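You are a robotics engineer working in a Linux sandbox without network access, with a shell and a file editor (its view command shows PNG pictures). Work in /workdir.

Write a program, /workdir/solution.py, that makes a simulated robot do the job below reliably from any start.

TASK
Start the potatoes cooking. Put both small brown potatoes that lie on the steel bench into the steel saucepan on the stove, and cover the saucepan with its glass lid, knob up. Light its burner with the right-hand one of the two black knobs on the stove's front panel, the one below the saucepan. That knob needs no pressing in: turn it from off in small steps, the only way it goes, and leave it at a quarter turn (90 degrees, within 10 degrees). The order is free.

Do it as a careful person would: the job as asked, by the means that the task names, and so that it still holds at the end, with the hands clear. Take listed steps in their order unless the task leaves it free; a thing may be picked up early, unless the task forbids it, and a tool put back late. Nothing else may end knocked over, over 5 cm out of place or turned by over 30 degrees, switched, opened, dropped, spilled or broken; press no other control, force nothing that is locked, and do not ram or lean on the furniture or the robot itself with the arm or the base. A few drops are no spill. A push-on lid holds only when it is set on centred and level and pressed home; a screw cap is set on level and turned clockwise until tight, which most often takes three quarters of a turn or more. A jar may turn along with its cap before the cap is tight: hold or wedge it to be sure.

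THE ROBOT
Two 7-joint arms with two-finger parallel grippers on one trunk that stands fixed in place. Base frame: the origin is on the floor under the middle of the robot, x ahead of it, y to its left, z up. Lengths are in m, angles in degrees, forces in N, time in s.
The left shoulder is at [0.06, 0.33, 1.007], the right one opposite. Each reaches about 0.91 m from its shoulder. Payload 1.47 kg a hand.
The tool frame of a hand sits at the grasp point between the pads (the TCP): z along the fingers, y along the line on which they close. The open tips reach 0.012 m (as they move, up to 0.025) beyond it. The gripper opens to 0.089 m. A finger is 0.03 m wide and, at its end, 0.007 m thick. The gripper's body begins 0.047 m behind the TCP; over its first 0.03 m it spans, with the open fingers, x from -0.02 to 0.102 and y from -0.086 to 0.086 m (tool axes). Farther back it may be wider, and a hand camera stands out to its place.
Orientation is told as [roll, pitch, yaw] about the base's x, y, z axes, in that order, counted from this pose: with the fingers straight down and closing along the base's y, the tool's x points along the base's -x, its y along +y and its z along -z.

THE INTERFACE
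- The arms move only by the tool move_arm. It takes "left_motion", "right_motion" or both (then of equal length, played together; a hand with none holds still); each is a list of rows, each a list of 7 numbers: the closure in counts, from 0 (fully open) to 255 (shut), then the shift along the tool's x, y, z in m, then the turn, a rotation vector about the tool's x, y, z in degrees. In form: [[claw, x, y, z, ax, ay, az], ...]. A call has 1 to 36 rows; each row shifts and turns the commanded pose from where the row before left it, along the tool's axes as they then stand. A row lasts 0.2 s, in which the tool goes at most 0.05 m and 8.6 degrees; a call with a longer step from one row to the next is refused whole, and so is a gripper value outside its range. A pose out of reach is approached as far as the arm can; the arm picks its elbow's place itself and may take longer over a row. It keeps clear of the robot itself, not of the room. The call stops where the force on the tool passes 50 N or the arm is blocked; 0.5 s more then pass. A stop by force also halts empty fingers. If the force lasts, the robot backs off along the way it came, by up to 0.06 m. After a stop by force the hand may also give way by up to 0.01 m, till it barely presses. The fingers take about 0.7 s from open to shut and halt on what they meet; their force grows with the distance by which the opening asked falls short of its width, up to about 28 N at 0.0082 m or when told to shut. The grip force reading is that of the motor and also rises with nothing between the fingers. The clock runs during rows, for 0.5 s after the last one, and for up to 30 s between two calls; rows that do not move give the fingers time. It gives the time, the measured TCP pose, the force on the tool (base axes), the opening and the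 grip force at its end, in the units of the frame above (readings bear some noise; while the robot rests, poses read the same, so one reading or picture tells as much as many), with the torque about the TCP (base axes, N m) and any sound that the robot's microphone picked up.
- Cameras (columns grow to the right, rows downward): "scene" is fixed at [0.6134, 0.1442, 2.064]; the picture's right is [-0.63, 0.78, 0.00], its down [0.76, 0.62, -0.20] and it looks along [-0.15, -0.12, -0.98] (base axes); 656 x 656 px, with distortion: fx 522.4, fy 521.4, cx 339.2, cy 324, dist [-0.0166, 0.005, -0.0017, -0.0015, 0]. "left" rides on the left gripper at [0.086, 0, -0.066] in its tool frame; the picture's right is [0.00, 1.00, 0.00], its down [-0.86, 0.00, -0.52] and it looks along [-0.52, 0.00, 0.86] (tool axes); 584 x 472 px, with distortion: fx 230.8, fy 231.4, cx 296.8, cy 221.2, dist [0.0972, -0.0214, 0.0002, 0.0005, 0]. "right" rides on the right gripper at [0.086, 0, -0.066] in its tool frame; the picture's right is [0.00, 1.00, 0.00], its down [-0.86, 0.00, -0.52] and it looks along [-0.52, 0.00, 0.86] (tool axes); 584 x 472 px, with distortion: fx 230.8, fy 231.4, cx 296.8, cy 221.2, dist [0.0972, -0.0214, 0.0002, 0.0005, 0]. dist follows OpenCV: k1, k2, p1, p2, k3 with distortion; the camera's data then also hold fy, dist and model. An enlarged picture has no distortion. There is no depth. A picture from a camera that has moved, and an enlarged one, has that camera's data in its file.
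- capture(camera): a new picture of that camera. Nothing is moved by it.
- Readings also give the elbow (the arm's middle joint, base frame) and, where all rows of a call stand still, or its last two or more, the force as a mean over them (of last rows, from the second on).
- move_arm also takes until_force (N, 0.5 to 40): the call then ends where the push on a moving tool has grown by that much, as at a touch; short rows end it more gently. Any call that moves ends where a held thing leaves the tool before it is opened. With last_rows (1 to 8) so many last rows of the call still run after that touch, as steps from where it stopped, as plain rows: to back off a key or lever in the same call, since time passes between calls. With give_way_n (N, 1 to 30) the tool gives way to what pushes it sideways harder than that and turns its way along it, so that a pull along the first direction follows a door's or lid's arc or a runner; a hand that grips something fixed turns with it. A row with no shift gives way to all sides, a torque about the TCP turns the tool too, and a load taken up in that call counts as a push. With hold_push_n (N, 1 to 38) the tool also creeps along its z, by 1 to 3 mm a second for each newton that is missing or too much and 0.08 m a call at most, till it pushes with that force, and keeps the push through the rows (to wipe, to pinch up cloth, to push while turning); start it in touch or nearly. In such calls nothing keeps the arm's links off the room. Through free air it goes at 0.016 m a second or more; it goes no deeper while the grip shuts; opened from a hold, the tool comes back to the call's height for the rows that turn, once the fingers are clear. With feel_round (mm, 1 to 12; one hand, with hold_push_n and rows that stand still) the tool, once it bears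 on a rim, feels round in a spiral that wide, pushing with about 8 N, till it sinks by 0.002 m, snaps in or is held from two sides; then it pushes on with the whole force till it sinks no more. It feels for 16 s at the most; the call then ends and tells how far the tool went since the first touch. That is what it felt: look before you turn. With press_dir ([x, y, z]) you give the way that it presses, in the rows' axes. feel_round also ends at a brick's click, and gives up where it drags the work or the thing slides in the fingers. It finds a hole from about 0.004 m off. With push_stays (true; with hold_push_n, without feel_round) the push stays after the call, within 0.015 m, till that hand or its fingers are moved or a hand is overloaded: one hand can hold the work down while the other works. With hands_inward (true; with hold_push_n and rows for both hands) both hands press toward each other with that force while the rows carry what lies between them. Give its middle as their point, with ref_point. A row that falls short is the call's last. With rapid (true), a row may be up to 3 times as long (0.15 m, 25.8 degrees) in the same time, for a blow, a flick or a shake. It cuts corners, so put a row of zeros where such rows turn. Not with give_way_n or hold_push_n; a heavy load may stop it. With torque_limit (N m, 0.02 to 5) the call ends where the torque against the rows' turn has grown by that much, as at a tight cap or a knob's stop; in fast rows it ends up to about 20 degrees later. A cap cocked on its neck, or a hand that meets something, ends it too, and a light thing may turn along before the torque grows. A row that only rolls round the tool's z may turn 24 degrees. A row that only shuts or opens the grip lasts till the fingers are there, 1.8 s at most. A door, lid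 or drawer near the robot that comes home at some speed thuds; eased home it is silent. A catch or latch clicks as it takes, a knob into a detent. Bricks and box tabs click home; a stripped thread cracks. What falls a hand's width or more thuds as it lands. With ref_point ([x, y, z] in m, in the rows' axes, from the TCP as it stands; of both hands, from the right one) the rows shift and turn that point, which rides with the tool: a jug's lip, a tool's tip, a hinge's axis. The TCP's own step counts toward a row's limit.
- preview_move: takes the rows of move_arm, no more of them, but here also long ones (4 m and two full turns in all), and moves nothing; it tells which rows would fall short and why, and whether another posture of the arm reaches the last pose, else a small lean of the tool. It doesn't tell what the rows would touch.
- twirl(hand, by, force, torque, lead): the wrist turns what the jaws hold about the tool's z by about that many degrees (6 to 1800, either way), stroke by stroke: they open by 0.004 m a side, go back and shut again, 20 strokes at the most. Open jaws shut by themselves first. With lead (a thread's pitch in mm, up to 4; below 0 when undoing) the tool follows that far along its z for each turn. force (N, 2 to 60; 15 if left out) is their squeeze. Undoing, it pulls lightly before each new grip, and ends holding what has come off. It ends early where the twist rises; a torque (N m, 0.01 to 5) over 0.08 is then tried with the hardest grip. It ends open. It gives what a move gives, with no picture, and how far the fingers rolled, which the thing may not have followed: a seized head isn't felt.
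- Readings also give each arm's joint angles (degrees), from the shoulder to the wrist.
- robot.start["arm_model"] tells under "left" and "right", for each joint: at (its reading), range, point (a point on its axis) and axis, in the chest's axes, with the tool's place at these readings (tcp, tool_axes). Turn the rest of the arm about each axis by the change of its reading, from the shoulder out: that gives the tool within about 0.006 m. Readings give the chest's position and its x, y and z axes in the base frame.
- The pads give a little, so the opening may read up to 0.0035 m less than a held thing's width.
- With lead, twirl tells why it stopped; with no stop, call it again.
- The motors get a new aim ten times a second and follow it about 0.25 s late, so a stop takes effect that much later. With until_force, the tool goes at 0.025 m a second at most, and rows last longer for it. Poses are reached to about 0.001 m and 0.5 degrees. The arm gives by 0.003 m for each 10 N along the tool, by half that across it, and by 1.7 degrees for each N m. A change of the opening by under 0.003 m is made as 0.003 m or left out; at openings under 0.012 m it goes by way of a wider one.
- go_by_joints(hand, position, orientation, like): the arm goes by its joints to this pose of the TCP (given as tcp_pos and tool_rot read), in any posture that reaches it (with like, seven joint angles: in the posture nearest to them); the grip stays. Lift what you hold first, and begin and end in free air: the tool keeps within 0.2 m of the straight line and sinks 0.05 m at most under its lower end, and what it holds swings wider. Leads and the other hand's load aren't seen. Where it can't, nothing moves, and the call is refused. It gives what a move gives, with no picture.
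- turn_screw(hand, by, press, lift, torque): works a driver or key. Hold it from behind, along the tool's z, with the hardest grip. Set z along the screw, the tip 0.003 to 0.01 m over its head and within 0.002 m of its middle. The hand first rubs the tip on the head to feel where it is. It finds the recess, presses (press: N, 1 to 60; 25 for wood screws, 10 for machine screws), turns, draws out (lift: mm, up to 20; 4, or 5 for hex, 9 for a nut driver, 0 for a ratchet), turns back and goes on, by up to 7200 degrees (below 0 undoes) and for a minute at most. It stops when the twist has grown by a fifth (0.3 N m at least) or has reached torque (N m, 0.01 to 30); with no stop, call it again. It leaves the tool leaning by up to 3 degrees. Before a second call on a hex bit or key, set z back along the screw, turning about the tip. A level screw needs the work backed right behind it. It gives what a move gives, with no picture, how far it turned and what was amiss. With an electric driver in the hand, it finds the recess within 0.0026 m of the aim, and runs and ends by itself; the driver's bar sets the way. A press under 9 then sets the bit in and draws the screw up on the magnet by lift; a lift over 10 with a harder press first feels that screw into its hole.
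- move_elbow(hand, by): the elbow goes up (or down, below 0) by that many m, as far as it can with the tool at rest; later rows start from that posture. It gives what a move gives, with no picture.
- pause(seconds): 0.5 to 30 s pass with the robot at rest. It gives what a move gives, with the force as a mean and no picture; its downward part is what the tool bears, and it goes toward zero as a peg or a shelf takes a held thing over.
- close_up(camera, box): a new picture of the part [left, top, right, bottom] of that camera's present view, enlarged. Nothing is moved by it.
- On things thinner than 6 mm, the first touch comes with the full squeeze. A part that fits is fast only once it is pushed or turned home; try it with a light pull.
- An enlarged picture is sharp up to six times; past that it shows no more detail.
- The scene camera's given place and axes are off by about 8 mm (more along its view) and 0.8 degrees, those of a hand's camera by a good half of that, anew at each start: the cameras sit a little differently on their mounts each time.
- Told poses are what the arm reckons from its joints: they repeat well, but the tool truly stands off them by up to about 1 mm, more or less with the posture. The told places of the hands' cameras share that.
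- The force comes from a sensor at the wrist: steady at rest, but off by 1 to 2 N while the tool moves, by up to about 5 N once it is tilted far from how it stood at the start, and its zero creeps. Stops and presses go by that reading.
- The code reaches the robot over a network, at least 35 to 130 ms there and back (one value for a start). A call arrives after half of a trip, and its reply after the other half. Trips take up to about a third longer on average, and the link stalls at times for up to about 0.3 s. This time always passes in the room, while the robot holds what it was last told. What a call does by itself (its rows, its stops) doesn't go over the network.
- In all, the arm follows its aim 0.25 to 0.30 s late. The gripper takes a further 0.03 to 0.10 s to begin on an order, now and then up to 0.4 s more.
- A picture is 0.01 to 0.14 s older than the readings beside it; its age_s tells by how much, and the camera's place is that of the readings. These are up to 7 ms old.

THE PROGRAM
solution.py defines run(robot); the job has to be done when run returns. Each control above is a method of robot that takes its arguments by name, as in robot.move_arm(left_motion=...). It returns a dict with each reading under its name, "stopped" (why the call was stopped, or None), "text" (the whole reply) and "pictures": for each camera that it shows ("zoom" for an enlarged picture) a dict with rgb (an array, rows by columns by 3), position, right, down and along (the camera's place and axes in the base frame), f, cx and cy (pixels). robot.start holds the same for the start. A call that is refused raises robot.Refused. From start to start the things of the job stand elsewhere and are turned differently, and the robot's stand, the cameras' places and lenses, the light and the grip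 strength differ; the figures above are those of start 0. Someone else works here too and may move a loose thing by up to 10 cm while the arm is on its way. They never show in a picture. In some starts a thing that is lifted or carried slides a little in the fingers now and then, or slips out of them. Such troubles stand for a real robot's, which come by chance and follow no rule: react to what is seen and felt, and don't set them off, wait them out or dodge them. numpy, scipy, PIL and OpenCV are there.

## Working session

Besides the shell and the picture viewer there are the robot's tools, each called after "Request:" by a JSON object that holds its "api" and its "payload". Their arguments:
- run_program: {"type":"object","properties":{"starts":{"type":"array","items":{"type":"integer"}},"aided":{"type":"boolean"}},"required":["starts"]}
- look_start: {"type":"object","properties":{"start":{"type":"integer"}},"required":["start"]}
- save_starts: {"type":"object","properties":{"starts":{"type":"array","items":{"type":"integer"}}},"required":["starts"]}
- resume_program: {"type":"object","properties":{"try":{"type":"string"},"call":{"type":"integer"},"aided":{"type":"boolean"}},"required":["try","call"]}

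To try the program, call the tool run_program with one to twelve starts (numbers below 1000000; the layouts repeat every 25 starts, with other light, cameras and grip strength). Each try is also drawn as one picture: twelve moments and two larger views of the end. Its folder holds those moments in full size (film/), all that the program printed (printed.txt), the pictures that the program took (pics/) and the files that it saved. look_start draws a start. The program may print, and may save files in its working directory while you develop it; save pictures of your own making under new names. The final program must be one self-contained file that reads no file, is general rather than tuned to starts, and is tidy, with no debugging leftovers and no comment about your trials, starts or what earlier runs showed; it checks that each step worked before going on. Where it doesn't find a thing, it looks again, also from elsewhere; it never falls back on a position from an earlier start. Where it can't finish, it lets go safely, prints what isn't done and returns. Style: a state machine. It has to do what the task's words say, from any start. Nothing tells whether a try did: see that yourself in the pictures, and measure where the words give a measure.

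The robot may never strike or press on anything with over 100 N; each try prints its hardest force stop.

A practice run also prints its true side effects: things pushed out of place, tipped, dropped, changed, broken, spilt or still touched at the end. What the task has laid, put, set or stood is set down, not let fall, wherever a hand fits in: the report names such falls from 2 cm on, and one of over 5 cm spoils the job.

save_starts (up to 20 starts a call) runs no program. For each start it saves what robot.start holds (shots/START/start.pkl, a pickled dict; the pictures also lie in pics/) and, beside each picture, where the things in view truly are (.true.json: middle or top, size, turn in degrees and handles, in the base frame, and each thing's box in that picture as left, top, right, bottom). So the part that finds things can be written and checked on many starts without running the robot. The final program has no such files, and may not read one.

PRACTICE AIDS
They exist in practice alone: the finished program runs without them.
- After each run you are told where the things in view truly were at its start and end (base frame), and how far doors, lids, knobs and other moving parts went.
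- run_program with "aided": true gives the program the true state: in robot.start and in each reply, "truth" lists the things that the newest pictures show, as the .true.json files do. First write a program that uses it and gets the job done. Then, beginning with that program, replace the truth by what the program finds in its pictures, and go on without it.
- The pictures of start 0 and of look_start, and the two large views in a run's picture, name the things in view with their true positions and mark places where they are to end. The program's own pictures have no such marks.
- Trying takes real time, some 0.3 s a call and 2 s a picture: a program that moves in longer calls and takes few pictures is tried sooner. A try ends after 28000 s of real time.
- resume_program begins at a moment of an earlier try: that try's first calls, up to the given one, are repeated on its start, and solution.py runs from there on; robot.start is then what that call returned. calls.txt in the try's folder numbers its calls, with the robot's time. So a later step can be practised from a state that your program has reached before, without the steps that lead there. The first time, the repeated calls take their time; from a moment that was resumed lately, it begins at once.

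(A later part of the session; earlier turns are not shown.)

```bash
cd /workdir && sed -n 420,900p solution.py
```

```text
    def __init__(self, model, chest):
        self.rest = np.radians(model["at"])
        self.limits = np.radians(model["range"]).T
        self.points = np.array(model["point"]) + chest
        self.directions = np.array(model["axis"])
        self.tool = Pose(np.array(model["tcp"]) + chest, np.array(model["tool_axes"]).T)
        self.shoulder = self.points[0]

    def forward(self, joints):
        """The tool's pose, and a point on each joint's axis with the axis' direction."""
        turns = Rotation.from_rotvec(self.directions * (joints - self.rest)[:, None]).as_matrix()
        axes, shift, points, directions = np.eye(3), np.zeros(3), [], []
        for point, direction, turned in zip(self.points, self.directions, turns):
            points.append(axes @ point + shift)
            directions.append(axes @ direction)
            shift, axes = shift + axes @ (point - turned @ point), axes @ turned
        tool = Pose(axes @ self.tool.place + shift, axes @ self.tool.axes)
        return tool, np.array(points), np.array(directions)

    def reach(self, joints, goal):
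        """The nearest joint angles that put the tool at the goal and none nearer its end, or None."""
        low = np.minimum(self.limits[0] + 0.06, joints - 0.001)
        high = np.maximum(self.limits[1] - 0.06, joints + 0.001)
        for _ in range(25):
            tool, points, directions = self.forward(joints)
            twist = Rotation.from_matrix(goal.axes @ tool.axes.T).as_rotvec()
            error = np.r_[goal.place - tool.place, 0.3 * twist]
            if np.linalg.norm(error) < 0.0005:
                return joints if ((low < joints) & (joints < high)).all() else None
            jacobian = np.c_[np.cross(directions, tool.place - points), 0.3 * directions].T
            ease = 0.2 * (np.clip(joints, self.limits[0] + 0.35, self.limits[1] - 0.35) - joints)
            damped = jacobian @ jacobian.T + 1e-4 * np.eye(6)
            change = ease + jacobian.T @ np.linalg.solve(damped, error - jacobian @ ease)
            joints = joints + change * min(1.0, 0.3 / abs(change).max())
        return None

    def balls(self, joints):
        """Middles and radii of balls that enclose the arm from the elbow to the flange."""
        tool, points, _ = self.forward(joints)
        forearm = np.linspace(points[3], points[4], 5)
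        flange = tool.place - np.outer([0.20, 0.24], tool.axes[:, 2])
        return np.vstack([forearm, flange]), np.array([0.09, 0.08, 0.07, 0.07, 0.075, 0.05, 0.05])


def from_box(points, low, high):
    """Signed distance from a box."""
    beyond = np.maximum(np.array(low) - points, points - np.array(high))
    return np.linalg.norm(np.maximum(beyond, 0), axis=-1) + np.minimum(beyond.max(-1), 0)


def from_ring(points, middle, outer, low, high, inner=-1.0):
    """Signed distance from an upright cylinder, which is hollow if it has an inner radius."""
    flat = np.stack([apart(points, middle), points[..., 2]], -1)
    return from_box(flat, (inner, low), (outer, high))


class Kitchen:
    """What has been found so far, and how much room it leaves."""

    def __init__(self, shoulders):
        self.shoulders = shoulders
        self.knob = None        # pose of the right knob: on its axis at the mark, x into the stove
        self.pan = None         # middle of the rim
        self.handle = None      # direction of the pan's handle
        self.bowl = None
        self.lid = None         # middle of its knob
        self.potatoes = []      # those outside the pan
        self.in_pan = []

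    def remove(self, thing):
        self.potatoes = [potato for potato in self.potatoes if potato is not thing]
        self.lid = None if self.lid is thing else self.lid

    @contextmanager
    def lacking(self, thing):
        """Plan for a while as if this potato or the lid had been picked up."""
        kept = self.potatoes, self.lid
        self.remove(thing)
        yield
        self.potatoes, self.lid = kept

    def from_edge(self, points):
        """How far in from the bench's front edge the points lie."""
        return (points - self.knob.place) @ self.knob.axes[:, 0] + BENCH_DEPTH

    def from_pan(self, points):
        return from_ring(points, self.pan, PAN_RADIUS, BENCH + 0.1, PAN_RIM, PAN_INSIDE)

    def from_potatoes_in_pan(self, points):
        gaps = [np.linalg.norm((points - potato.place) * (1, 1, 1.35), axis=-1) - POTATO_HALF[:2].mean()
                for potato in self.in_pan]
        return np.min(gaps + [np.ones(points.shape[:-1])], 0)

    def room(self, points, without=()):
        """Distance of each point from the nearest thing but the bench top and those named."""
        gaps = [from_ring(points, shoulder, 0.07, 0.7, 1.08) for shoulder in self.shoulders]
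        if self.knob is not None:
            local = (points - at_height(self.knob.place, BENCH)) @ self.knob.axes
            stove = from_box(local, (KNOB_PANEL, -0.22, 0), (0.45, 0.52, STOVE_TOP - BENCH))
            other_burner = from_box(local, (KNOB_PANEL - 0.01, 0.07, 0.1), (0.45, 0.60, 0.265))
            wall = 0.635 - local[..., 1]
            other_knob = from_box(local, (0, 0.268, 0.03), (0.03, 0.312, 0.074))
            gaps += [stove, other_burner, wall, other_knob]
            if "knob" not in without:
                gaps.append(from_box(local, (0, -0.005, 0.032), (0.03, 0.005, 0.072)))
                gaps.append(from_box(local, (KNOB_BAR - 0.001, -0.021, 0.031), (0.03, 0.021, 0.073)))
        if self.pan is not None:
            gaps.append(self.from_pan(points))
        if self.handle is not None:
            local = (points - self.pan) @ turn("z", heading_of(self.handle))
            gaps.append(from_box(local, (PAN_RADIUS + 0.015, -0.014, -0.04), (PAN_HANDLE, 0.014, -0.008)))
            gaps.append(from_box(local, (0.16, -0.014, -0.03), (PAN_HANDLE + 0.005, 0.014, 0.007)))
        if self.bowl is not None:
            gaps.append(from_ring(points, self.bowl, BOWL_RADIUS + 0.003, BENCH, BOWL_RIM))
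        if self.lid is not None and "lid" not in without:
            foot = self.lid[2] - LID_HEAD
            gaps.append(from_ring(points, self.lid, LID_RADIUS, foot, foot + LID_GLASS))
            gaps.append(from_ring(points, self.lid, LID_HEAD_RADIUS, foot, self.lid[2] + 0.007))
        gaps += [np.linalg.norm(points - potato.place, axis=-1) - POTATO_HALF[0]
                 for potato in self.potatoes if id(potato) not in without]
        return np.min(gaps, 0)


# ---------------------------------------------------------------- the hands

FINGERS_DOWN = np.diag([-1.0, 1.0, -1.0])       # the tool axes that are told as no turn at all
Way = namedtuple("Way", "stops joints")
HOMES = {"left": (Pose(np.array([0.42, 0.27, 1.15]), hand_axes(-10, 35)), [10, -48, 0, 140, 0, 53, 0]),
         "right": (Pose(np.array([0.45, -0.15, 1.14]), hand_axes(20, 40)), [60, -43, -26, 140, -39, 44, 34])}
ASIDE = {"left": Pose(np.array([0.38, 0.40, 1.17]), hand_axes(0, 25)),
         "right": Pose(np.array([0.40, -0.42, 1.17]), hand_axes(0, 25))}


class Hand:
    """One arm with its gripper and its camera."""

    def __init__(self, robot, name, kitchen):
        self.robot, self.name, self.kitchen = robot, name, kitchen
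        self.reading = robot.start
        self.chain = Chain(robot.start["arm_model"][name], np.array(robot.start["chest position"]))
        self.home, self.posture = HOMES[name]
        self.aim = self.pose                    # the pose last commanded
        self.halt = ""                          # why the last move was cut short
        self.claw = 0
        self.load = np.zeros((0, 3))            # points on the thing held, in tool axes
        self.samples = [(View(robot.start["pictures"][name]), self.pose)]
        self.shift = camera_shift(*zip(*self.samples))

    def told(self, what):
        return np.array(self.reading[f"{self.name}_{what}"], float)

    @property
    def pose(self):
        return Pose(self.told("tcp_pos"), turn("xyz", *self.told("tool_rot")) @ FINGERS_DOWN)

    @property
    def width(self):
        return float(self.told("grip_width"))

    @property
    def here(self):
        return Way([self.pose], np.radians(self.told("joint angles")))

    # seeing

    def look(self):
        """A new picture; the first few with open fingers also serve to place the camera."""
        picture = self.robot.capture(camera=self.name)["pictures"][self.name]
        if self.width > OPEN - 0.001 and len(self.samples) < 4:
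            self.samples.append((View(picture), self.pose))
            self.shift = camera_shift(*zip(*self.samples))
        return View(picture, self.shift)

    def look_closer(self, view, point, radius):
        """An enlarged picture of what lies within the radius of a point in the present view."""
        size = np.array(view.rgb.shape[1::-1])
        half = np.clip(view.focal[0] * radius / np.linalg.norm(point - view.origin), 40, size[1] / 2)
        middle = np.clip(view.project(point), half, size - half)
        box = [int(edge) for edge in (*(middle - half), *(middle + half))]
        return View(self.robot.close_up(camera=self.name, box=box)["pictures"]["zoom"], self.shift)

    # planning

    def room(self, pose, body, without=()):
        """The room that points riding with the tool have at a pose."""
        points = pose.place + body @ pose.axes.T
        return min(self.kitchen.room(points, without).min(), points[:, 2].min() - BENCH)

    def rehearse(self, way, stops, body, margin, without=()):
        """The way continued through the stops, or None if that is out of reach or too tight."""
        if way is None:
            return None
        pose, joints = way.stops[-1], way.joints
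        for stop in stops:
            for pose in between(pose, stop, 0.015, 6):
                joints = self.chain.reach(joints, pose)
                if joints is None or self.room(pose, body, without) < margin:
                    return None
                balls, radii = self.chain.balls(joints)
                gaps = np.minimum(self.kitchen.room(balls), balls[:, 2] - BENCH)
                if (gaps < radii).any():
                    return None
        return Way(way.stops + stops, joints)

    def route(self, way, goal, body, margin=0.025):
        """The way continued to the goal: straight, over things or round by home; else None."""
        if way is None:
            return None
        start = way.stops[-1]
        margin = min(margin, self.room(start, body) - 0.003, max(0.8 * self.room(goal, body), 0))
        detours = [[]]
        for height in sorted([BENCH + 0.12, BENCH + 0.2, BENCH + 0.34, start.place[2]]):
            detours.append([raised(end, height - end.place[2]) for end in (start, goal)
                            if end.place[2] < height])
        detours += [[self.home], [raised(start, 0.1), self.home, raised(goal, 0.1)]]
        ways = (self.rehearse(way, stops + [goal], body, margin) for stops in detours)
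        return next(filter(None, ways), None)

    def body(self, *widths):
        """Points on the hand, as it is or at these openings, and on what it holds."""
        return np.vstack([hand_points(*widths or [self.width]), self.load])

    # moving

    def play(self, rows, aim, **options):
        """Run rows that lead to this aim; tell whether all of them ran."""
        for first in range(0, len(rows), 36):
            motion = {f"{self.name}_motion": rows[first:first + 36]}
            self.reading = self.robot.move_arm(**motion, **options)
            self.halt = self.reading["stopped"] or ""
            if not self.halt and "out of reach" in self.reading["text"]:
                self.halt = "a row was out of reach"
            if self.halt:
                self.aim = self.pose
                return False
        self.aim = aim
        return True

    def glide(self, stops, step=0.03, **options):
        """Go straight through the stops; tell whether nothing stopped the hand."""
        rows, last = [], self.aim
        for stop in stops:
            for pose in between(last, stop, step, 7):
                twist = Rotation.from_matrix(last.axes.T @ pose.axes).as_rotvec(degrees=True)
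                rows.append([self.claw, *((pose.place - last.place) @ last.axes).tolist(), *twist.tolist()])
                last = pose
        return self.play(rows, last, **options)

    def follow(self, stops, step=0.03):
        """Go through the stops in free air and arrive."""
        for remaining in (stops, stops[-1:]):
            if not self.glide(remaining, step):
                raise Trouble(f"the {self.name} arm was stopped: {self.halt}")
            miss = np.linalg.norm(self.pose.place - stops[-1].place)
            if miss < 0.004:
                return
            self.aim = self.pose
        raise Trouble(f"the {self.name} arm fell short by {miss:.3f} m")

    def feel(self, goal, force, step=0.005):
        """Go straight toward the goal till the hand meets this force; tell how much way is left."""
        start = self.aim
        if not self.glide([goal], step, until_force=force) and "row's line" in self.halt:
            line, here = between(start, goal, 0.0002, 7), self.pose.place
            self.aim = min(line, key=lambda pose: np.linalg.norm(pose.place - here))
        return np.linalg.norm(self.pose.place - goal.place)

    def go(self, goal, step=0.03):
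        if alike(self.pose, goal, 0.003, 1.5):
            return
        way = self.route(self.here, goal, self.body())
        if way is None:
            raise Trouble(f"the {self.name} arm has no free way to {goal.place.round(3)}")
        self.follow(way.stops[1:], step)

    def go_home(self):
        """Go to the home pose and take the posture from which the work is planned."""
        pose, height = self.pose, self.home.place[2] + 0.02
        if pose.place[2] < height - 0.005:
            part_way = Pose(at_height((3 * pose.place + self.home.place) / 4, height), pose.axes)
            self.go(self.home if self.route(self.here, self.home, self.body()) else part_way)
        if abs(self.told("joint angles") - self.posture).max() > 15:
            angles = Rotation.from_matrix(self.home.axes @ FINGERS_DOWN).as_euler("xyz", degrees=True)
            self.reading = self.robot.go_by_joints(hand=self.name, position=self.home.place.tolist(),
                                                   orientation=angles.tolist(), like=self.posture)
            self.aim = self.pose if self.reading["stopped"] else self.home

    def go_aside(self):
        if np.linalg.norm(self.pose.place - ASIDE[self.name].place) > 0.02:
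            self.go_home()
            self.go(ASIDE[self.name])

    def grip(self, width):
        claw = int(round(255 * (1 - min(width, OPEN) / OPEN)))
        if claw != self.claw or abs(self.width - width) > 0.003:
            self.claw = claw
            self.play([[claw, 0, 0, 0, 0, 0, 0]], self.aim)

    def let_go(self, play):
        """Open by this much more than the thing's width."""
        self.load = self.load[:0]
        self.grip(self.width + play)

    def holds(self):
        return len(self.load) > 0 and self.width > 0.015

    def draw_back(self):
        """Draw the fingers back from whatever they are at, if there is room for that."""
        goal = drawn_back(raised(self.pose, 0.003), 0.05)
        body = self.body()
        if self.rehearse(self.here, [goal], body, min(self.room(self.pose, body), 0) - 0.004):
            self.glide([goal], 0.01)


# ---------------------------------------------------------------- grasps and ways

Grasp = namedtuple("Grasp", "pose opening hover shallow", defaults=[False])
POTATO_AHEAD = 0.010                            # a held potato's middle lies this far beyond the TCP
RELEASE_PLAY = 0.010                            # by so much the fingers open inside the pan
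LID_HELD = np.array([-0.005, 0.0, 0.012])       # the middle of a held lid's knob, in tool axes
SPHERE = np.vstack([np.cos(lift) * CIRCLE[::6] + np.sin(lift) * UP for lift in np.linspace(-1.4, 1.4, 6)])


def untried(grasps, failed):
    """The grasps, with those like one that has failed put last."""
    return sorted(grasps, key=lambda grasp: sum(alike(grasp.pose, other.pose, 0.015, 18) for other in failed))


def potato_points(middle=(0, 0, POTATO_AHEAD)):
    return POTATO_HALF[1] * SPHERE + middle


def potato_grasps(hand, potato):
    """Ways to set the fingers about a potato that touch nothing else, the best first."""
    choices = []
    outward = heading_of(potato.place - hand.chain.shoulder)
    twists, tilts = np.array(list(product(range(0, 360, 10), (-40, -20, 0, 15, 30, 40, 50, 60)))).T
    axes = np.array([hand_axes(potato.heading + twist, tilt) for twist, tilt in zip(twists, tilts)])
    sines, cosines = np.sin(np.radians(twists)), np.cos(np.radians(twists))
    across = 2 * np.hypot(POTATO_HALF[0] * sines, POTATO_HALF[1] * cosines)
    awkward = (1.5 * abs(sines) + abs(tilts - 10) / 50
               + 0.5 * (1 - np.cos(np.radians(potato.heading + twists - outward))))
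    shallower = (0.016, 0.023) if potato.place[2] < STOVE_TOP else ()
    for opening, ahead in product((OPEN, 0.066, 0.054), (POTATO_AHEAD, *shallower)):
        points = hand_points(opening, 2 * POTATO_HALF[1]) @ axes.transpose(0, 2, 1)
        places = potato.place - ahead * axes[:, :, 2]
        lowest = potato.place[2] - POTATO_HALF[2] + 0.003 - points[..., 2].min(1)
        places[:, 2] = np.maximum(places[:, 2], lowest)
        room = hand.kitchen.room(places[:, None] + points, [id(potato)]).min(1)
        costs = (awkward + 12 * (OPEN - opening) + 150 * (ahead - POTATO_AHEAD)
                 + 60 * np.maximum(0.025 - room, 0) + 400 * np.maximum(0.007 - room, 0))
        for index in np.flatnonzero((room > 0.002) & (opening > across + 0.011)):
            pose = Pose(places[index], axes[index])
            choices.append((costs[index], Grasp(pose, opening, drawn_back(pose, 0.06), ahead > POTATO_AHEAD)))
    return [grasp for _, grasp in sorted(choices, key=lambda choice: choice[0])]


def potato_lift(pose):
    return [raised(pose, 0.003), drawn_back(raised(pose, 0.003), 0.035)]


def potato_slide(hand, potato):
    """The level shift that takes a potato, held where it lies, farthest from other things."""
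    kitchen = hand.kitchen
    shifts = np.vstack([reach * CIRCLE[::3] for reach in (0.04, 0.07)])
    shifts = shifts[kitchen.from_edge(potato.place + shifts) > 0.04]
    points = hand.pose.place + hand.body() @ hand.pose.axes.T
    on_the_way = [kitchen.room(points + share * shifts[:, None]).min(1) for share in np.linspace(0.15, 1, 7)]
    merit = 5 * np.minimum(on_the_way, 0.005).min(0) + np.minimum(kitchen.room(potato.place + shifts), 0.07)
    return shifts[merit.argmax()]


def potato_releases(hand, body, load):
    """Poses for letting a held potato go close over the pan's floor, the best first."""
    kitchen, choices = hand.kitchen, []
    outward = heading_of(kitchen.pan - hand.chain.shoulder)
    for swing, tilt, roll in product((-20, 0, 20), (12, 20, 27, 34, 40, 45), (-55, -30, 0, 30, 55)):
        axes = hand_axes(outward + swing, tilt, roll)
        points, held = body @ axes.T, load @ axes.T
        points = points[points[:, 2] < 0.08]

        def merit(places, _):
            placed = places[:, None] + points
            room = kitchen.from_pan(placed).min(1)
            fall = places[:, 2] + held[:, 2].min() - PAN_FLOOR
            aside = apart(places + held.mean(0), kitchen.pan) * (not kitchen.in_pan)
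            possible = ((wrist_stretch(hand.chain.shoulder, places, axes) < WRIST_REACH)
                        & (places[:, 2] + points[:, 2].min() > PAN_FLOOR))
            return (np.minimum(room, 0.009) - 2 * np.maximum(0.005 - room, 0) - ~possible
                    - 0.2 * fall - np.maximum(fall - 0.012, 0) + 0.2 * np.minimum(aside, 0.05)
                    + 0.5 * np.minimum(kitchen.from_potatoes_in_pan(placed).min(1), 0.004))

        middle = at_height(kitchen.pan - held.mean(0), PAN_FLOOR + 0.009 - points[:, 2].min())
        place, value = grid_search(merit, middle, [((0.048, 0.048, 0.008), 0.008), ([0.004] * 3, 0.002)])
        choices.append((value, Pose(place, axes)))
    return [pose for value, pose in sorted(choices, key=lambda choice: -choice[0]) if value > -0.5]


def over_rim(goal, body):
    """The goal raised till all is over the pan's rim."""
    return raised(goal, PAN_RIM + 0.015 - (goal.place + body @ goal.axes.T)[:, 2].min())


def pan_entry(hand, goal, body):
    """The pose over the rim with the roomiest straight way to a goal in the pan, and that room."""
    tops = lattice(over_rim(goal, body).place, (0.07, 0.07, 0), 0.007).reshape(-1, 3)
    stretch = wrist_stretch(hand.chain.shoulder, tops, goal.axes)
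    tops = tops[stretch <= max(WRIST_REACH, stretch.min())]
    points = body @ goal.axes.T
    points = goal.place + points[points[:, 2] < 0.08]
    placed = [points + share * (tops - goal.place)[:, None] for share in np.linspace(0, 1, 12)]
    rooms = np.minimum([hand.kitchen.from_pan(step).min(1) for step in placed], 0.012)
    passing = np.minimum([hand.kitchen.from_potatoes_in_pan(step).min(1) for step in placed[:5]], 0.008)
    best = (rooms.min(0) + rooms.mean(0) + passing.mean(0)).argmax()
    return Pose(tops[best], goal.axes), rooms[:, best].min()


def way_to_pan(hand, way, over, body):
    """The way continued low to the stove's front, up there, and on to a pose over the pan."""
    knob, points = hand.kitchen.knob, body @ over.axes.T
    beyond = ((over.place + points - knob.place) @ knob.axes[:, 0])[points[:, 2] < 0.06].max()
    front = shifted(over, -(beyond + 0.02) * knob.axes[:, 0])
    height = max(BENCH + 0.04 - points[:, 2].min(), way.stops[-1].place[2])
    foot = Pose(at_height(front.place, height), over.axes)
    return hand.rehearse(hand.route(way, foot, body, 0.015), [front, over], body, 0.010)


def pan_entries(hand, width, load):
    """Pairs of a pose over the rim and one for letting a potato go, those with room enough first."""
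    body = np.vstack([hand_points(width, width + RELEASE_PLAY), load])
    entries = [(*pan_entry(hand, goal, body), goal) for goal in potato_releases(hand, body, load)[:8]]
    entries.sort(key=lambda entry: -min(entry[1], 0.004))
    return [(over, goal) for over, room, goal in entries if room > 0.001]


def plan_release(hand, way, entries, body):
    """The way continued to over the pan and the pose for letting the potato go; else None."""
    for over, goal in entries:
        onward = way_to_pan(hand, way, over, body)
        if hand.rehearse(onward, [goal], hand_points(0.04), 0.0):
            return onward, goal
    return None


def plan_potato(hand, potato, failed):
    """A grasp of the potato from which it can be carried into the pan."""
    entries = pan_entries(hand, 0.04, potato_points())
    carrying = np.vstack([hand_points(0.04), potato_points()])
    for grasp in untried(potato_grasps(hand, potato)[:300], failed)[:60]:
        body = hand_points(grasp.opening)
        way = hand.route(hand.here, grasp.hover, body)
        way = hand.rehearse(way, [grasp.pose], body, 0.001, [id(potato)])
        with hand.kitchen.lacking(potato):
            way = hand.rehearse(way, potato_lift(grasp.pose), hand_points(0.04), 0.001)
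            if way and (grasp.shallow or plan_release(hand, way, entries, carrying)):
                return grasp
    raise Trouble("no grasp of the potato leads to the pan")


def lid_points(lid, tool):
    """Points on the lid at a pose of its knob, in the axes of the tool that holds it."""
    rings = [(LID_RADIUS, LID_SINK), (PAN_INSIDE - 0.002, 0.0), (0.05, LID_GLASS)]
    local = np.vstack([radius * CIRCLE[::2] + (height - LID_HEAD) * UP for radius, height in rings])
    return (lid.place + local @ lid.axes.T - tool.place) @ tool.axes


def lid_pose(head, heading, tilt):
    axes = hand_axes(heading, tilt)
    return Pose(head - axes @ LID_HELD, axes)


def lid_grasp(pose):
    return Grasp(pose, OPEN, raised(drawn_back(pose, 0.04), 0.02))


def lid_seat(kitchen):
    """Where the middle of the lid's knob is when the lid sits on the pan."""
    return kitchen.pan + (LID_HEAD - LID_SINK) * UP
```

```bash
cd /workdir && sed -n 900,1456p solution.py
```

```text
def seat_poses(hand):
    """Poses of the hand that set the lid on the pan and are in reach, the most upright first."""
    seat = lid_seat(hand.kitchen)
    poses = [lid_pose(seat, heading_of(seat - hand.chain.shoulder), tilt) for tilt in range(30, 66, 3)]
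    poses = [pose for pose in poses if wrist_stretch(hand.chain.shoulder, *pose) < WRIST_REACH - 0.010]
    if not poses:
        raise Trouble("the saucepan is out of the lid hand's reach")
    return poses


def lid_lift(kitchen, pose):
    """Stops that free the lid: a little up, out from under the stove's knobs, and up again."""
    inward = kitchen.knob.axes[:, 0]
    overlap = (kitchen.lid - kitchen.knob.place) @ inward + LID_RADIUS + 0.02
    out = shifted(pose, 0.006 * UP - max(overlap, 0) * inward)
    return [raised(pose, 0.006), out, raised(out, 0.03)]


def way_to_seat(hand, way, goal, body):
    """The way continued till the lid is over its seat at the goal, or None."""
    way = way_to_pan(hand, way, over_rim(goal, body), body)
    return way if hand.rehearse(way, [goal], hand_points(0.04), 0.001) else None


def plan_lid(hand, failed):
    """A grasp of the lid's knob from which the lid can be set level on the pan."""
    kitchen = hand.kitchen
    for goal in seat_poses(hand):
        load = lid_points(Pose(lid_seat(kitchen), np.eye(3)), goal)
        outward = heading_of(goal.axes[:, 2])
        headings = sorted(range(-105, 120, 15), key=lambda heading: abs(heading - outward))
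        grasps = [lid_grasp(lid_pose(kitchen.lid, heading, 180 - lean_of(goal))) for heading in headings]
        for grasp in untried(grasps, failed):
            way = hand.route(hand.here, grasp.hover, hand_points(OPEN))
            way = hand.rehearse(way, [grasp.pose], hand_points(OPEN, 0.04), 0.008, ["lid"])
            way = hand.rehearse(way, lid_lift(kitchen, grasp.pose), hand_points(0.04), 0.008, ["lid"])
            with kitchen.lacking(kitchen.lid):
                if way and way_to_seat(hand, way, goal, np.vstack([hand_points(0.04), load])):
                    return grasp
    raise Trouble("no grasp of the lid leads to the pan")


def knob_pose(knob, angle, depth=0.009):
    """The hand on the knob's bar, with the tips this deep on it, when the knob has this angle."""
    axes = knob.axes @ hand_axes(0, 78 - angle / 9, -angle)
    tips = knob.place + depth * knob.axes[:, 0]
    return Pose(tips - finger_tip(0.008) * axes[:, 2], axes)


# ---------------------------------------------------------------- the state machine

def viewpoints(tilt, *stands):
    return [Pose(np.array(place), hand_axes(heading, tilt)) for place, heading in stands]


STOVE_VIEWS = viewpoints(62, ((0.50, -0.10, 1.17), 10), ((0.52, -0.26, 1.20), 35), ((0.50, 0.02, 1.20), -5))
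POTATO_VIEWS = viewpoints(35, ((0.38, -0.36, 1.12), 0), ((0.38, 0.05, 1.12), 20), ((0.55, -0.48, 1.14), -10))
LID_VIEWS = viewpoints(35, ((0.36, 0.40, 1.12), 0), ((0.38, 0.05, 1.12), -20), ((0.40, -0.12, 1.14), -40))
PAN_VIEWS = viewpoints(50, ((-0.09, -0.04, 0.11), 20), ((-0.07, -0.07, 0.13), 35))       # from the pan
KNOB_VIEWS = viewpoints(62, ((-0.34, 0.10, -0.06), 10), ((-0.36, 0.16, -0.05), 0), ((-0.31, 0.04, -0.07), 20))
BENCH_MIDDLE = np.array([0.47, -0.03, BENCH])
BENCH_SPAN = (0.29, 0.63)
MOST_VISITS = 20                                # to any one state
MOST_TROUBLES = 12
MOST_RETAKES = 6                                # of a lid that lies on the pan but is not seated

# Where to go on after a state has not worked; the states not named here are tried again.
AFTER_TROUBLE = {
    "approach_potato": "find_potato",
    "take_potato": "find_potato",
    "free_potato": "find_potato",
    "carry_potato": "count_potatoes",
    "release_potato": "count_potatoes",
    "count_potatoes": "find_pan",
    "find_lid": "check_lid",
    "approach_lid": "find_lid",
    "take_lid": "find_lid",
    "carry_lid": "find_lid",
    "set_lid": "check_lid",
    "check_lid": "find_lid",
    "retake_lid": "check_lid",
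    "turn_knob": "check_knob",
}


class Job:
    """Each state is a method that does one step, checks it and names the next state.

    clear_view > find_pan > find_knobs
    > find_potato > approach_potato > take_potato > carry_potato > release_potato > count_potatoes (twice)
    > find_lid > sight_pan > approach_lid > take_lid > carry_lid > set_lid > check_lid
    > change_hands > check_knob > turn_knob > check_knob

    A state that raises Trouble is followed by make_safe, and that by the one in AFTER_TROUBLE.
    """

    def __init__(self, robot):
        self.kitchen = Kitchen([])
        self.left, self.right = (Hand(robot, name, self.kitchen) for name in ("left", "right"))
        self.kitchen.shoulders = [self.left.chain.shoulder, self.right.chain.shoulder]
        self.visits = Counter()
        self.undone = ["potatoes", "lid", "knob"]
        self.delivered = 0                      # potatoes let go inside the pan
        self.potato = None                      # the one that is being fetched
        self.release = None                     # the pose for letting it go
        self.grasp = None                       # the grasp that is being made
        self.failed = []                        # grasps that did not work
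        self.held_lid = None                    # the pose of the lid's knob in tool axes
        self.knob_angle = 0.0
        self.resume = None                      # the state to go on with once the hands are safe

    def in_turn(self, state, choices):
        """A different choice at each visit to a state."""
        return choices[(self.visits[state] - 1) % len(choices)]

    def finish(self, part):
        if part in self.undone:
            self.undone.remove(part)

    # the stove

    def see_pan(self, view, near, span, needed):
        """Note where a view shows the pan; a place near the known one is averaged with it."""
        pan, clarity = fit_pan(view, near, span)
        if clarity < needed:
            raise Trouble("the saucepan does not show where it should")
        known = self.kitchen.pan
        self.kitchen.pan = (pan + known) / 2 if known is not None and apart(pan, known) < 0.006 else pan

    def clear_view(self):
        """Have a first look for the lid, and take the left arm out of the way."""
        self.left.go_home()
        self.see_lid(self.left.look(), BENCH_MIDDLE, BENCH_SPAN)
        self.left.go_aside()
        return "find_pan"

    def find_pan(self):
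        hand, kitchen = self.right, self.kitchen
        hand.go_home()
        views = [hand.look()]
        for pose in self.in_turn("find_pan", list(combinations(STOVE_VIEWS, 2))):
            hand.go(pose)
            views.append(hand.look())
        rough = spot_pan(views[1:], (0.72, -0.05), (0.2, 0.3))
        hand.go(shifted(PAN_VIEWS[0], rough))
        self.see_pan(hand.look(), rough, 0.03, 0.33)
        kitchen.handle = spot_handle(views[:2], kitchen.pan)
        kitchen.bowl = spot_bowl(views, kitchen.pan + (-0.1, -0.3, 0), (0.2, 0.2))
        return "find_knobs"

    def find_knobs(self):
        """Find the red marks of both knobs; the right one and their line place the stove."""
        hand, pan = self.right, self.kitchen.pan
        hand.go_home()
        hand.go(shifted(self.in_turn("find_knobs", KNOB_VIEWS), pan))
        view = hand.look()
        marks = []
        for rough in upright_marks(view, pan + (-0.2, 0.2, 0), 0.3)[:4]:
            marks += upright_marks(hand.look_closer(view, rough, 0.05), rough, 0.015)[:1]
        for right, left in product(marks, marks):
            along = left - right
            if 0.2 < along[1] < 0.4 and abs(along[0]) < 0.06 and abs(right[1] - pan[1]) < 0.12:
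                self.kitchen.knob = Pose(at_height(right, KNOB_AXIS), turn("z", heading_of(along) - 90))
                return "find_potato"
        raise Trouble("the stove's two knobs do not show")

    # the potatoes

    def see_potatoes(self, view, near, span):
        """The potatoes that a view shows on the level of near, clear of the pan and the stove."""
        kitchen = self.kitchen
        loose = [id(potato) for potato in kitchen.potatoes] + ["lid", "knob"]
        return [potato for potato in spot_potatoes(view, near, span)
                if potato.contrast > 0.3 and kitchen.room(potato.place, loose) > 0
                and apart(potato.place, kitchen.pan) > PAN_RADIUS]

    def see_fallen_potatoes(self, view):
        """The potatoes that a view shows on the stove's top, in front of the pan."""
        knob = self.kitchen.knob
        ledge = at_height(knob.place + knob.axes @ (0.08, -0.07, 0), STOVE_TOP + POTATO_HALF[2])
        return [potato for potato in self.see_potatoes(view, ledge, (0.11, 0.19))
                if KNOB_PANEL < (potato.place - knob.place) @ knob.axes[:, 0] < 0.13]

    def follow_potato(self, span):
        """Look for the chosen potato again and note where it is; give how far off it was, or None."""
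        old, kitchen = self.potato, self.kitchen
        others = [potato for potato in kitchen.potatoes if potato is not old]
        seen = [potato for potato in self.see_potatoes(self.right.look(), old.place, (span, span))
                if all(apart(potato.place, other.place) > 0.02 for other in others)]
        if not seen:
            return None
        self.potato = min(seen, key=lambda potato: apart(potato.place, old.place))
        kitchen.potatoes = others + [self.potato]
        return self.potato.place - old.place

    def find_potato(self):
        """Search the bench from one viewpoint after another, and choose the freest potato."""
        hand, kitchen = self.right, self.kitchen
        hand.go_home()
        hand.grip(OPEN)
        found, bench = [], BENCH_MIDDLE + POTATO_HALF[2] * UP
        for pose in [hand.home] + POTATO_VIEWS:
            hand.go(pose)
            view = hand.look()
            if pose is hand.home:
                self.see_lid(view, BENCH_MIDDLE, BENCH_SPAN)
                fallen = self.see_fallen_potatoes(view)
            found += [potato for potato in self.see_potatoes(view, bench, BENCH_SPAN)
                      if all(apart(potato.place, other.place) > 0.03 for other in found)]
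            if len(found) >= max(2 - len(kitchen.in_pan), 1):
                break
        else:
            found = found or fallen
        kitchen.potatoes = found
        if not found and max(self.delivered, len(kitchen.in_pan)) >= 2:
            self.finish("potatoes")
            return "find_lid"
        if not found:
            raise Trouble("no potato shows on the bench or the stove")
        self.potato = max(found, key=lambda potato: min(kitchen.room(potato.place, [id(potato)]), 0.07))
        hand.go_home()
        return "approach_potato"

    def approach_potato(self):
        """Hover before the potato and look again; plan anew if it is not where it was."""
        hand = self.right
        grasp = plan_potato(hand, self.potato, self.failed)
        hand.grip(grasp.opening)
        hand.go(grasp.hover)
        shift = self.follow_potato(0.16)
        if shift is None:
            self.failed.append(grasp)
            raise Trouble("the potato does not show where it was")
        points = grasp.pose.place + hand_points(grasp.opening) @ grasp.pose.axes.T
        before, after = (self.kitchen.room(at, [id(self.potato)]).min() for at in (points, points + shift))
        if np.linalg.norm(shift) > 0.012 or after < min(before - 0.001, 0.007):
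            return "approach_potato"
        self.grasp = grasp._replace(pose=shifted(grasp.pose, shift), hover=shifted(grasp.hover, shift))
        return "take_potato"

    def take_potato(self):
        hand, grasp = self.right, self.grasp
        hand.follow([grasp.hover])
        if hand.feel(grasp.pose, 5) > 0.006:
            raise Trouble("the fingers met something on the way to the potato")
        shift = self.follow_potato(0.08)
        if shift is not None and np.linalg.norm(shift) > 0.007:
            hand.follow([grasp.hover])
            return "approach_potato"
        hand.grip(0)
        if not 0.025 < hand.width < 0.056:
            hand.grip(grasp.opening)
            raise Trouble("the fingers did not get the potato")
        hand.load = potato_points((self.potato.place - hand.pose.place) @ hand.pose.axes * (1, 0, 1))
        self.kitchen.remove(self.potato)
        if grasp.shallow:
            return "free_potato"
        hand.follow(potato_lift(hand.aim), 0.01)
        return "carry_potato"

    def free_potato(self):
        """Slide a potato that only the finger tips could reach to where it can be gripped well."""
        hand = self.right
        shift = potato_slide(hand, self.potato)
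        hand.follow([raised(hand.aim, 0.002), shifted(hand.aim, shift + 0.002 * UP)], 0.006)
        hand.let_go(0.025)
        hand.draw_back()
        return "find_potato"

    def carry_potato(self):
        hand = self.right
        plan = plan_release(hand, hand.here, pan_entries(hand, hand.width, hand.load), hand.body())
        if plan is None:
            raise Trouble("no way leads the potato into the pan")
        way, self.release = plan
        hand.follow(way.stops[1:])
        return "release_potato"

    def release_potato(self):
        """Feel down to the floor of the pan and let the potato go there."""
        hand, over, goal = self.right, self.right.aim, self.release
        if pan_has_moved(hand.look(), self.kitchen.pan):
            raise Trouble("the saucepan has moved")
        inward = heading_of(self.kitchen.pan - goal.place)
        for shift in [0.0] + [0.006 * level(inward + side) for side in (0, 90, -90)]:
            hand.feel(shifted(goal, shift), 4)
            if not hand.holds():
                raise Trouble("the potato has slipped out of the fingers")
            if hand.pose.place[2] - goal.place[2] < 0.010:
                hand.let_go(RELEASE_PLAY)
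                self.delivered += 1
                hand.follow([over], 0.008)
                return "count_potatoes"
            hand.follow([over], 0.008)
        raise Trouble("the hand does not get down into the pan")

    def count_potatoes(self):
        hand, kitchen = self.right, self.kitchen
        for pose in PAN_VIEWS:
            hand.go(shifted(pose, kitchen.pan))
            hand.grip(OPEN)
            view = hand.look()
            self.see_pan(view, kitchen.pan, 0.03, 0.3)
            floor = at_height(kitchen.pan, PAN_FLOOR + POTATO_HALF[2])
            seen = spot_potatoes(hand.look_closer(view, floor, 0.14), floor, (0.11, 0.11))
            kitchen.in_pan = [potato for potato in seen if apart(potato.place, floor) < PAN_INSIDE - 0.008]
            if len(kitchen.in_pan) >= self.delivered:
                break
        if len(kitchen.in_pan) < 2 or self.delivered < 2:
            return "find_potato"
        kitchen.potatoes = []
        self.finish("potatoes")
        return "find_lid"

    # the lid

    def see_lid(self, view, near, span):
        """Note where a view shows the lid on the bench; tell whether it does."""
        head, clarity = spot_lid(view, at_height(near, BENCH + LID_HEAD), span)
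        if clarity > 0.58:
            self.kitchen.lid = head
        return clarity > 0.58

    def measure_lid(self, near, span=0.014):
        lid, clarity = fit_lid(self.left.look(), near, span)
        if clarity < 0.8:
            raise Trouble("the lid does not show where it should")
        return lid

    def find_lid(self):
        hand = self.left
        self.right.go_aside()
        hand.go_home()
        hand.grip(OPEN)
        for pose in [hand.home] + LID_VIEWS:
            hand.go(pose)
            if self.see_lid(hand.look(), BENCH_MIDDLE, BENCH_SPAN):
                return "sight_pan"
        raise Trouble("the lid does not show on the bench")

    def sight_pan(self):
        """Place the pan once more, with the camera that is to guide the lid."""
        hand, pan = self.left, self.kitchen.pan
        hand.go_home()
        heading = heading_of(pan - hand.chain.shoulder) + self.in_turn("sight_pan", (0, 15, -15))
        hand.go(Pose(pan - 0.10 * level(heading) + 0.11 * UP, hand_axes(heading, 50)))
        self.see_pan(hand.look(), pan, 0.03, 0.25)
        hand.go_home()
        return "approach_lid"

    def approach_lid(self):
        """Hover before the lid and look again; plan anew if it is not where it was."""
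        hand, kitchen = self.left, self.kitchen
        grasp, planned = plan_lid(hand, self.failed), kitchen.lid
        hand.go(grasp.hover)
        view = hand.look()
        if not self.see_lid(view, planned, (0.14, 0.14)):
            raise Trouble("the lid is no longer there")
        if apart(kitchen.lid, planned) > 0.012:
            return "approach_lid"
        self.grasp = lid_grasp(shifted(grasp.pose, kitchen.lid - planned))
        return "take_lid"

    def grip_lid(self):
        """Go in on the lid's knob, see that it is between the fingers, and grip it."""
        hand, kitchen = self.left, self.kitchen
        hand.follow([self.grasp.hover])
        if hand.feel(self.grasp.pose, 5) > 0.004:
            raise Trouble("the fingers met something on the way to the lid's knob")
        lid = self.measure_lid(kitchen.lid)
        if apart(lid.place, kitchen.lid) > 0.006:
            raise Trouble("the lid's knob is not between the fingers")
        hand.follow([shifted(hand.aim, at_height(lid.place - kitchen.lid, 0))])
        hand.grip(0)
        if not 0.030 < hand.width < 0.046:
            hand.grip(OPEN)
            raise Trouble("the fingers did not get the lid's knob")
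        self.hold_lid(Pose(hand.pose.place + hand.pose.axes @ LID_HELD, lid.axes))

    def hold_lid(self, lid):
        tool = self.left.pose
        self.left.load = lid_points(lid, tool)
        self.held_lid = Pose((lid.place - tool.place) @ tool.axes, tool.axes.T @ lid.axes)

    def lid_goal(self, axes):
        """The hand's pose, with these axes, that has the held lid's flange in the pan's mouth."""
        flange = self.held_lid.place - LID_HEAD * self.held_lid.axes[:, 2]
        return Pose(self.kitchen.pan - LID_SINK * UP - axes @ flange, axes)

    def take_lid(self):
        self.grip_lid()
        stops = lid_lift(self.kitchen, self.left.aim)
        self.kitchen.lid = None
        self.left.follow(stops, 0.01)
        return "carry_lid"

    def carry_lid(self):
        hand = self.left
        swing = heading_of(self.kitchen.pan - hand.chain.shoulder) - heading_of(hand.aim.axes[:, 2])
        way = way_to_seat(hand, hand.here, self.lid_goal(turn("z", swing) @ hand.aim.axes), hand.body())
        if way is None:
            raise Trouble("no way leads the lid to the pan")
        hand.follow(way.stops[1:])
        return "set_lid"

    def set_lid(self):
        """See how the lid hangs in the fingers, level and centre it, and feel it down."""
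        hand = self.left
        for _ in range(4):
            self.hold_lid(self.measure_lid(hand.pose.place + hand.pose.axes @ self.held_lid.place))
            lean = np.cross((hand.pose.axes @ self.held_lid.axes)[:, 2], UP)
            goal = self.lid_goal(hand.pose.axes)
            if np.linalg.norm(lean) > 0.06:
                goal = self.lid_goal(Rotation.from_rotvec(lean).as_matrix() @ hand.pose.axes)
            elif apart(goal.place, hand.pose.place) < 0.001:
                break
            over = over_rim(goal, hand.load)
            hand.follow([Pose(hand.aim.place + over.place - hand.pose.place,
                              over.axes @ hand.pose.axes.T @ hand.aim.axes)], 0.004)
        goal = shifted(hand.aim, at_height(goal.place, goal.place[2] - 0.004) - hand.pose.place)
        if hand.feel(goal, 6, 0.002) > 0.018 or not hand.holds():
            raise Trouble("the lid did not come down on the pan")
        hand.let_go(OPEN)
        hand.follow([lid_grasp(hand.aim).hover], 0.015)
        return "check_lid"

    def check_lid(self):
        hand, kitchen = self.left, self.kitchen
        seat = lid_seat(kitchen)
        pose = seat_poses(hand)[0]
        hand.grip(OPEN)
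        hand.go(lid_grasp(pose).hover)
        lid = self.measure_lid(seat, 0.04)
        kitchen.lid = lid.place
        seated = lean_of(lid) < 1.6 and apart(lid.place, seat) < 0.005
        if seated:
            self.finish("lid")
        if seated or self.visits["retake_lid"] >= MOST_RETAKES:
            return "change_hands"
        kitchen.pan = kitchen.pan + 0.0007 * level(heading_of(lid.axes[:, 2]))
        self.grasp = lid_grasp(shifted(pose, lid.place - seat))
        return "retake_lid"

    def retake_lid(self):
        """Lift a lid that lies askew on the pan; if that keeps happening, start over from the bench."""
        self.grip_lid()
        self.kitchen.lid = None
        self.left.follow([raised(self.left.aim, 0.02)], 0.005)
        if self.visits["retake_lid"] == MOST_RETAKES // 2:
            raise Trouble("the lid does not seat where the pan was seen")
        return "set_lid"

    # the knob

    def change_hands(self):
        self.left.go_aside()
        self.right.go_home()
        return "check_knob"

    def check_knob(self):
        """Read the knob's angle from its mark."""
        hand, knob = self.right, self.kitchen.knob
        for back, up in ((0.05, 0.015), (0.07, 0.04), (0.04, 0.0)):
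            hand.go(raised(drawn_back(knob_pose(knob, 0), back), up))
            hand.grip(OPEN)
            zoom = hand.look_closer(hand.look(), knob.place, 0.035)
            self.knob_angle = mark_angle(zoom, knob)
            if self.knob_angle is not None:
                break
        else:
            raise Trouble("the knob's mark does not show")
        if abs(self.knob_angle - KNOB_GOAL) < 5:
            self.finish("knob")
            hand.go_home()
            return None
        if abs(self.knob_angle) < 3:
            self.knob_angle = 0.0
            for mark in upright_marks(zoom, knob.place, 0.012)[:1]:
                self.kitchen.knob = Pose(at_height(mark, KNOB_AXIS), knob.axes)
        return "turn_knob"

    def turn_knob(self):
        """Grip the knob's bar and turn it in steps of about ten degrees."""
        hand, knob, start = self.right, self.kitchen.knob, self.knob_angle
        hand.grip(0.024)
        hand.go(drawn_back(knob_pose(knob, start), 0.025))
        if hand.feel(knob_pose(knob, start), 5) > 0.004:
            raise Trouble("the fingers met something on the way to the knob")
        hand.grip(0)
        unladen = hand.told("torque")
        for angle in np.linspace(start, KNOB_GOAL, int(abs(KNOB_GOAL - start) / 10.1) + 2)[1:]:
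            free = hand.width > 0.005 and hand.glide([knob_pose(knob, angle)])
            if not free or np.linalg.norm(hand.told("torque") - unladen) > 1.2:
                hand.grip(0.022)
                raise Trouble("the knob does not follow the fingers")
        hand.grip(0.022)
        hand.follow([drawn_back(hand.aim, 0.04)], 0.01)
        return "check_knob"

    # when a step has not worked

    def after_trouble(self, state):
        """The state that follows when this one has not worked, or None to stop."""
        if state in ("take_potato", "take_lid"):
            self.failed.append(self.grasp)
        if self.visits["make_safe"] >= MOST_TROUBLES:
            self.resume = "give_up"
        elif state != "make_safe":
            self.resume = AFTER_TROUBLE.get(state, state)
        return "make_safe" if self.visits["make_safe"] < MOST_TROUBLES + 4 else None

    def put_down(self, hand):
        """Set what the hand holds on a free part of the bench."""
        axes, body, knob = hand.pose.axes, hand.body(), self.kitchen.knob
        points = body @ axes.T
        middle = at_height(knob.place - 0.15 * knob.axes[:, 0], BENCH + 0.02 - points[:, 2].min())
        spots = lattice(middle, (0.04, 0.34, 0), 0.02).reshape(-1, 3)
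        room = self.kitchen.room(spots[:, None] + points).min(1)
        merit = np.minimum(room, 0.05) - 0.05 * apart(spots, hand.pose.place)
        ways = (hand.route(hand.here, Pose(spot, axes), body) for spot in spots[np.argsort(-merit)[:40:4]])
        way = next(filter(None, ways), None)
        if way is None:
            hand.draw_back()
            raise Trouble("no way leads to a free part of the bench")
        hand.follow(way.stops[1:])
        hand.feel(raised(hand.aim, -0.04), 4)
        hand.let_go(0.025)

    def make_safe(self):
        """Leave both hands empty and clear of things."""
        for hand in (self.left, self.right):
            if hand.holds():
                self.put_down(hand)
            hand.load = hand.load[:0]
            if hand.pose.place[2] < PAN_RIM + 0.09:
                hand.draw_back()
        return self.resume

    def give_up(self):
        self.left.go_aside()
        self.right.go_aside()
        return None


def run(robot):
    job, state = Job(robot), "clear_view"
    while state:
        job.visits[state] += 1
        try:
            if job.visits[state] > MOST_VISITS:
                raise Trouble("this has been tried too often")
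            state = getattr(job, state)()
        except (Trouble, robot.Refused) as trouble:
            print(f"{state}: {trouble}")
            state = job.after_trouble(state)
    print("Not done: " + ", ".join(job.undone) if job.undone else "All done.")
```

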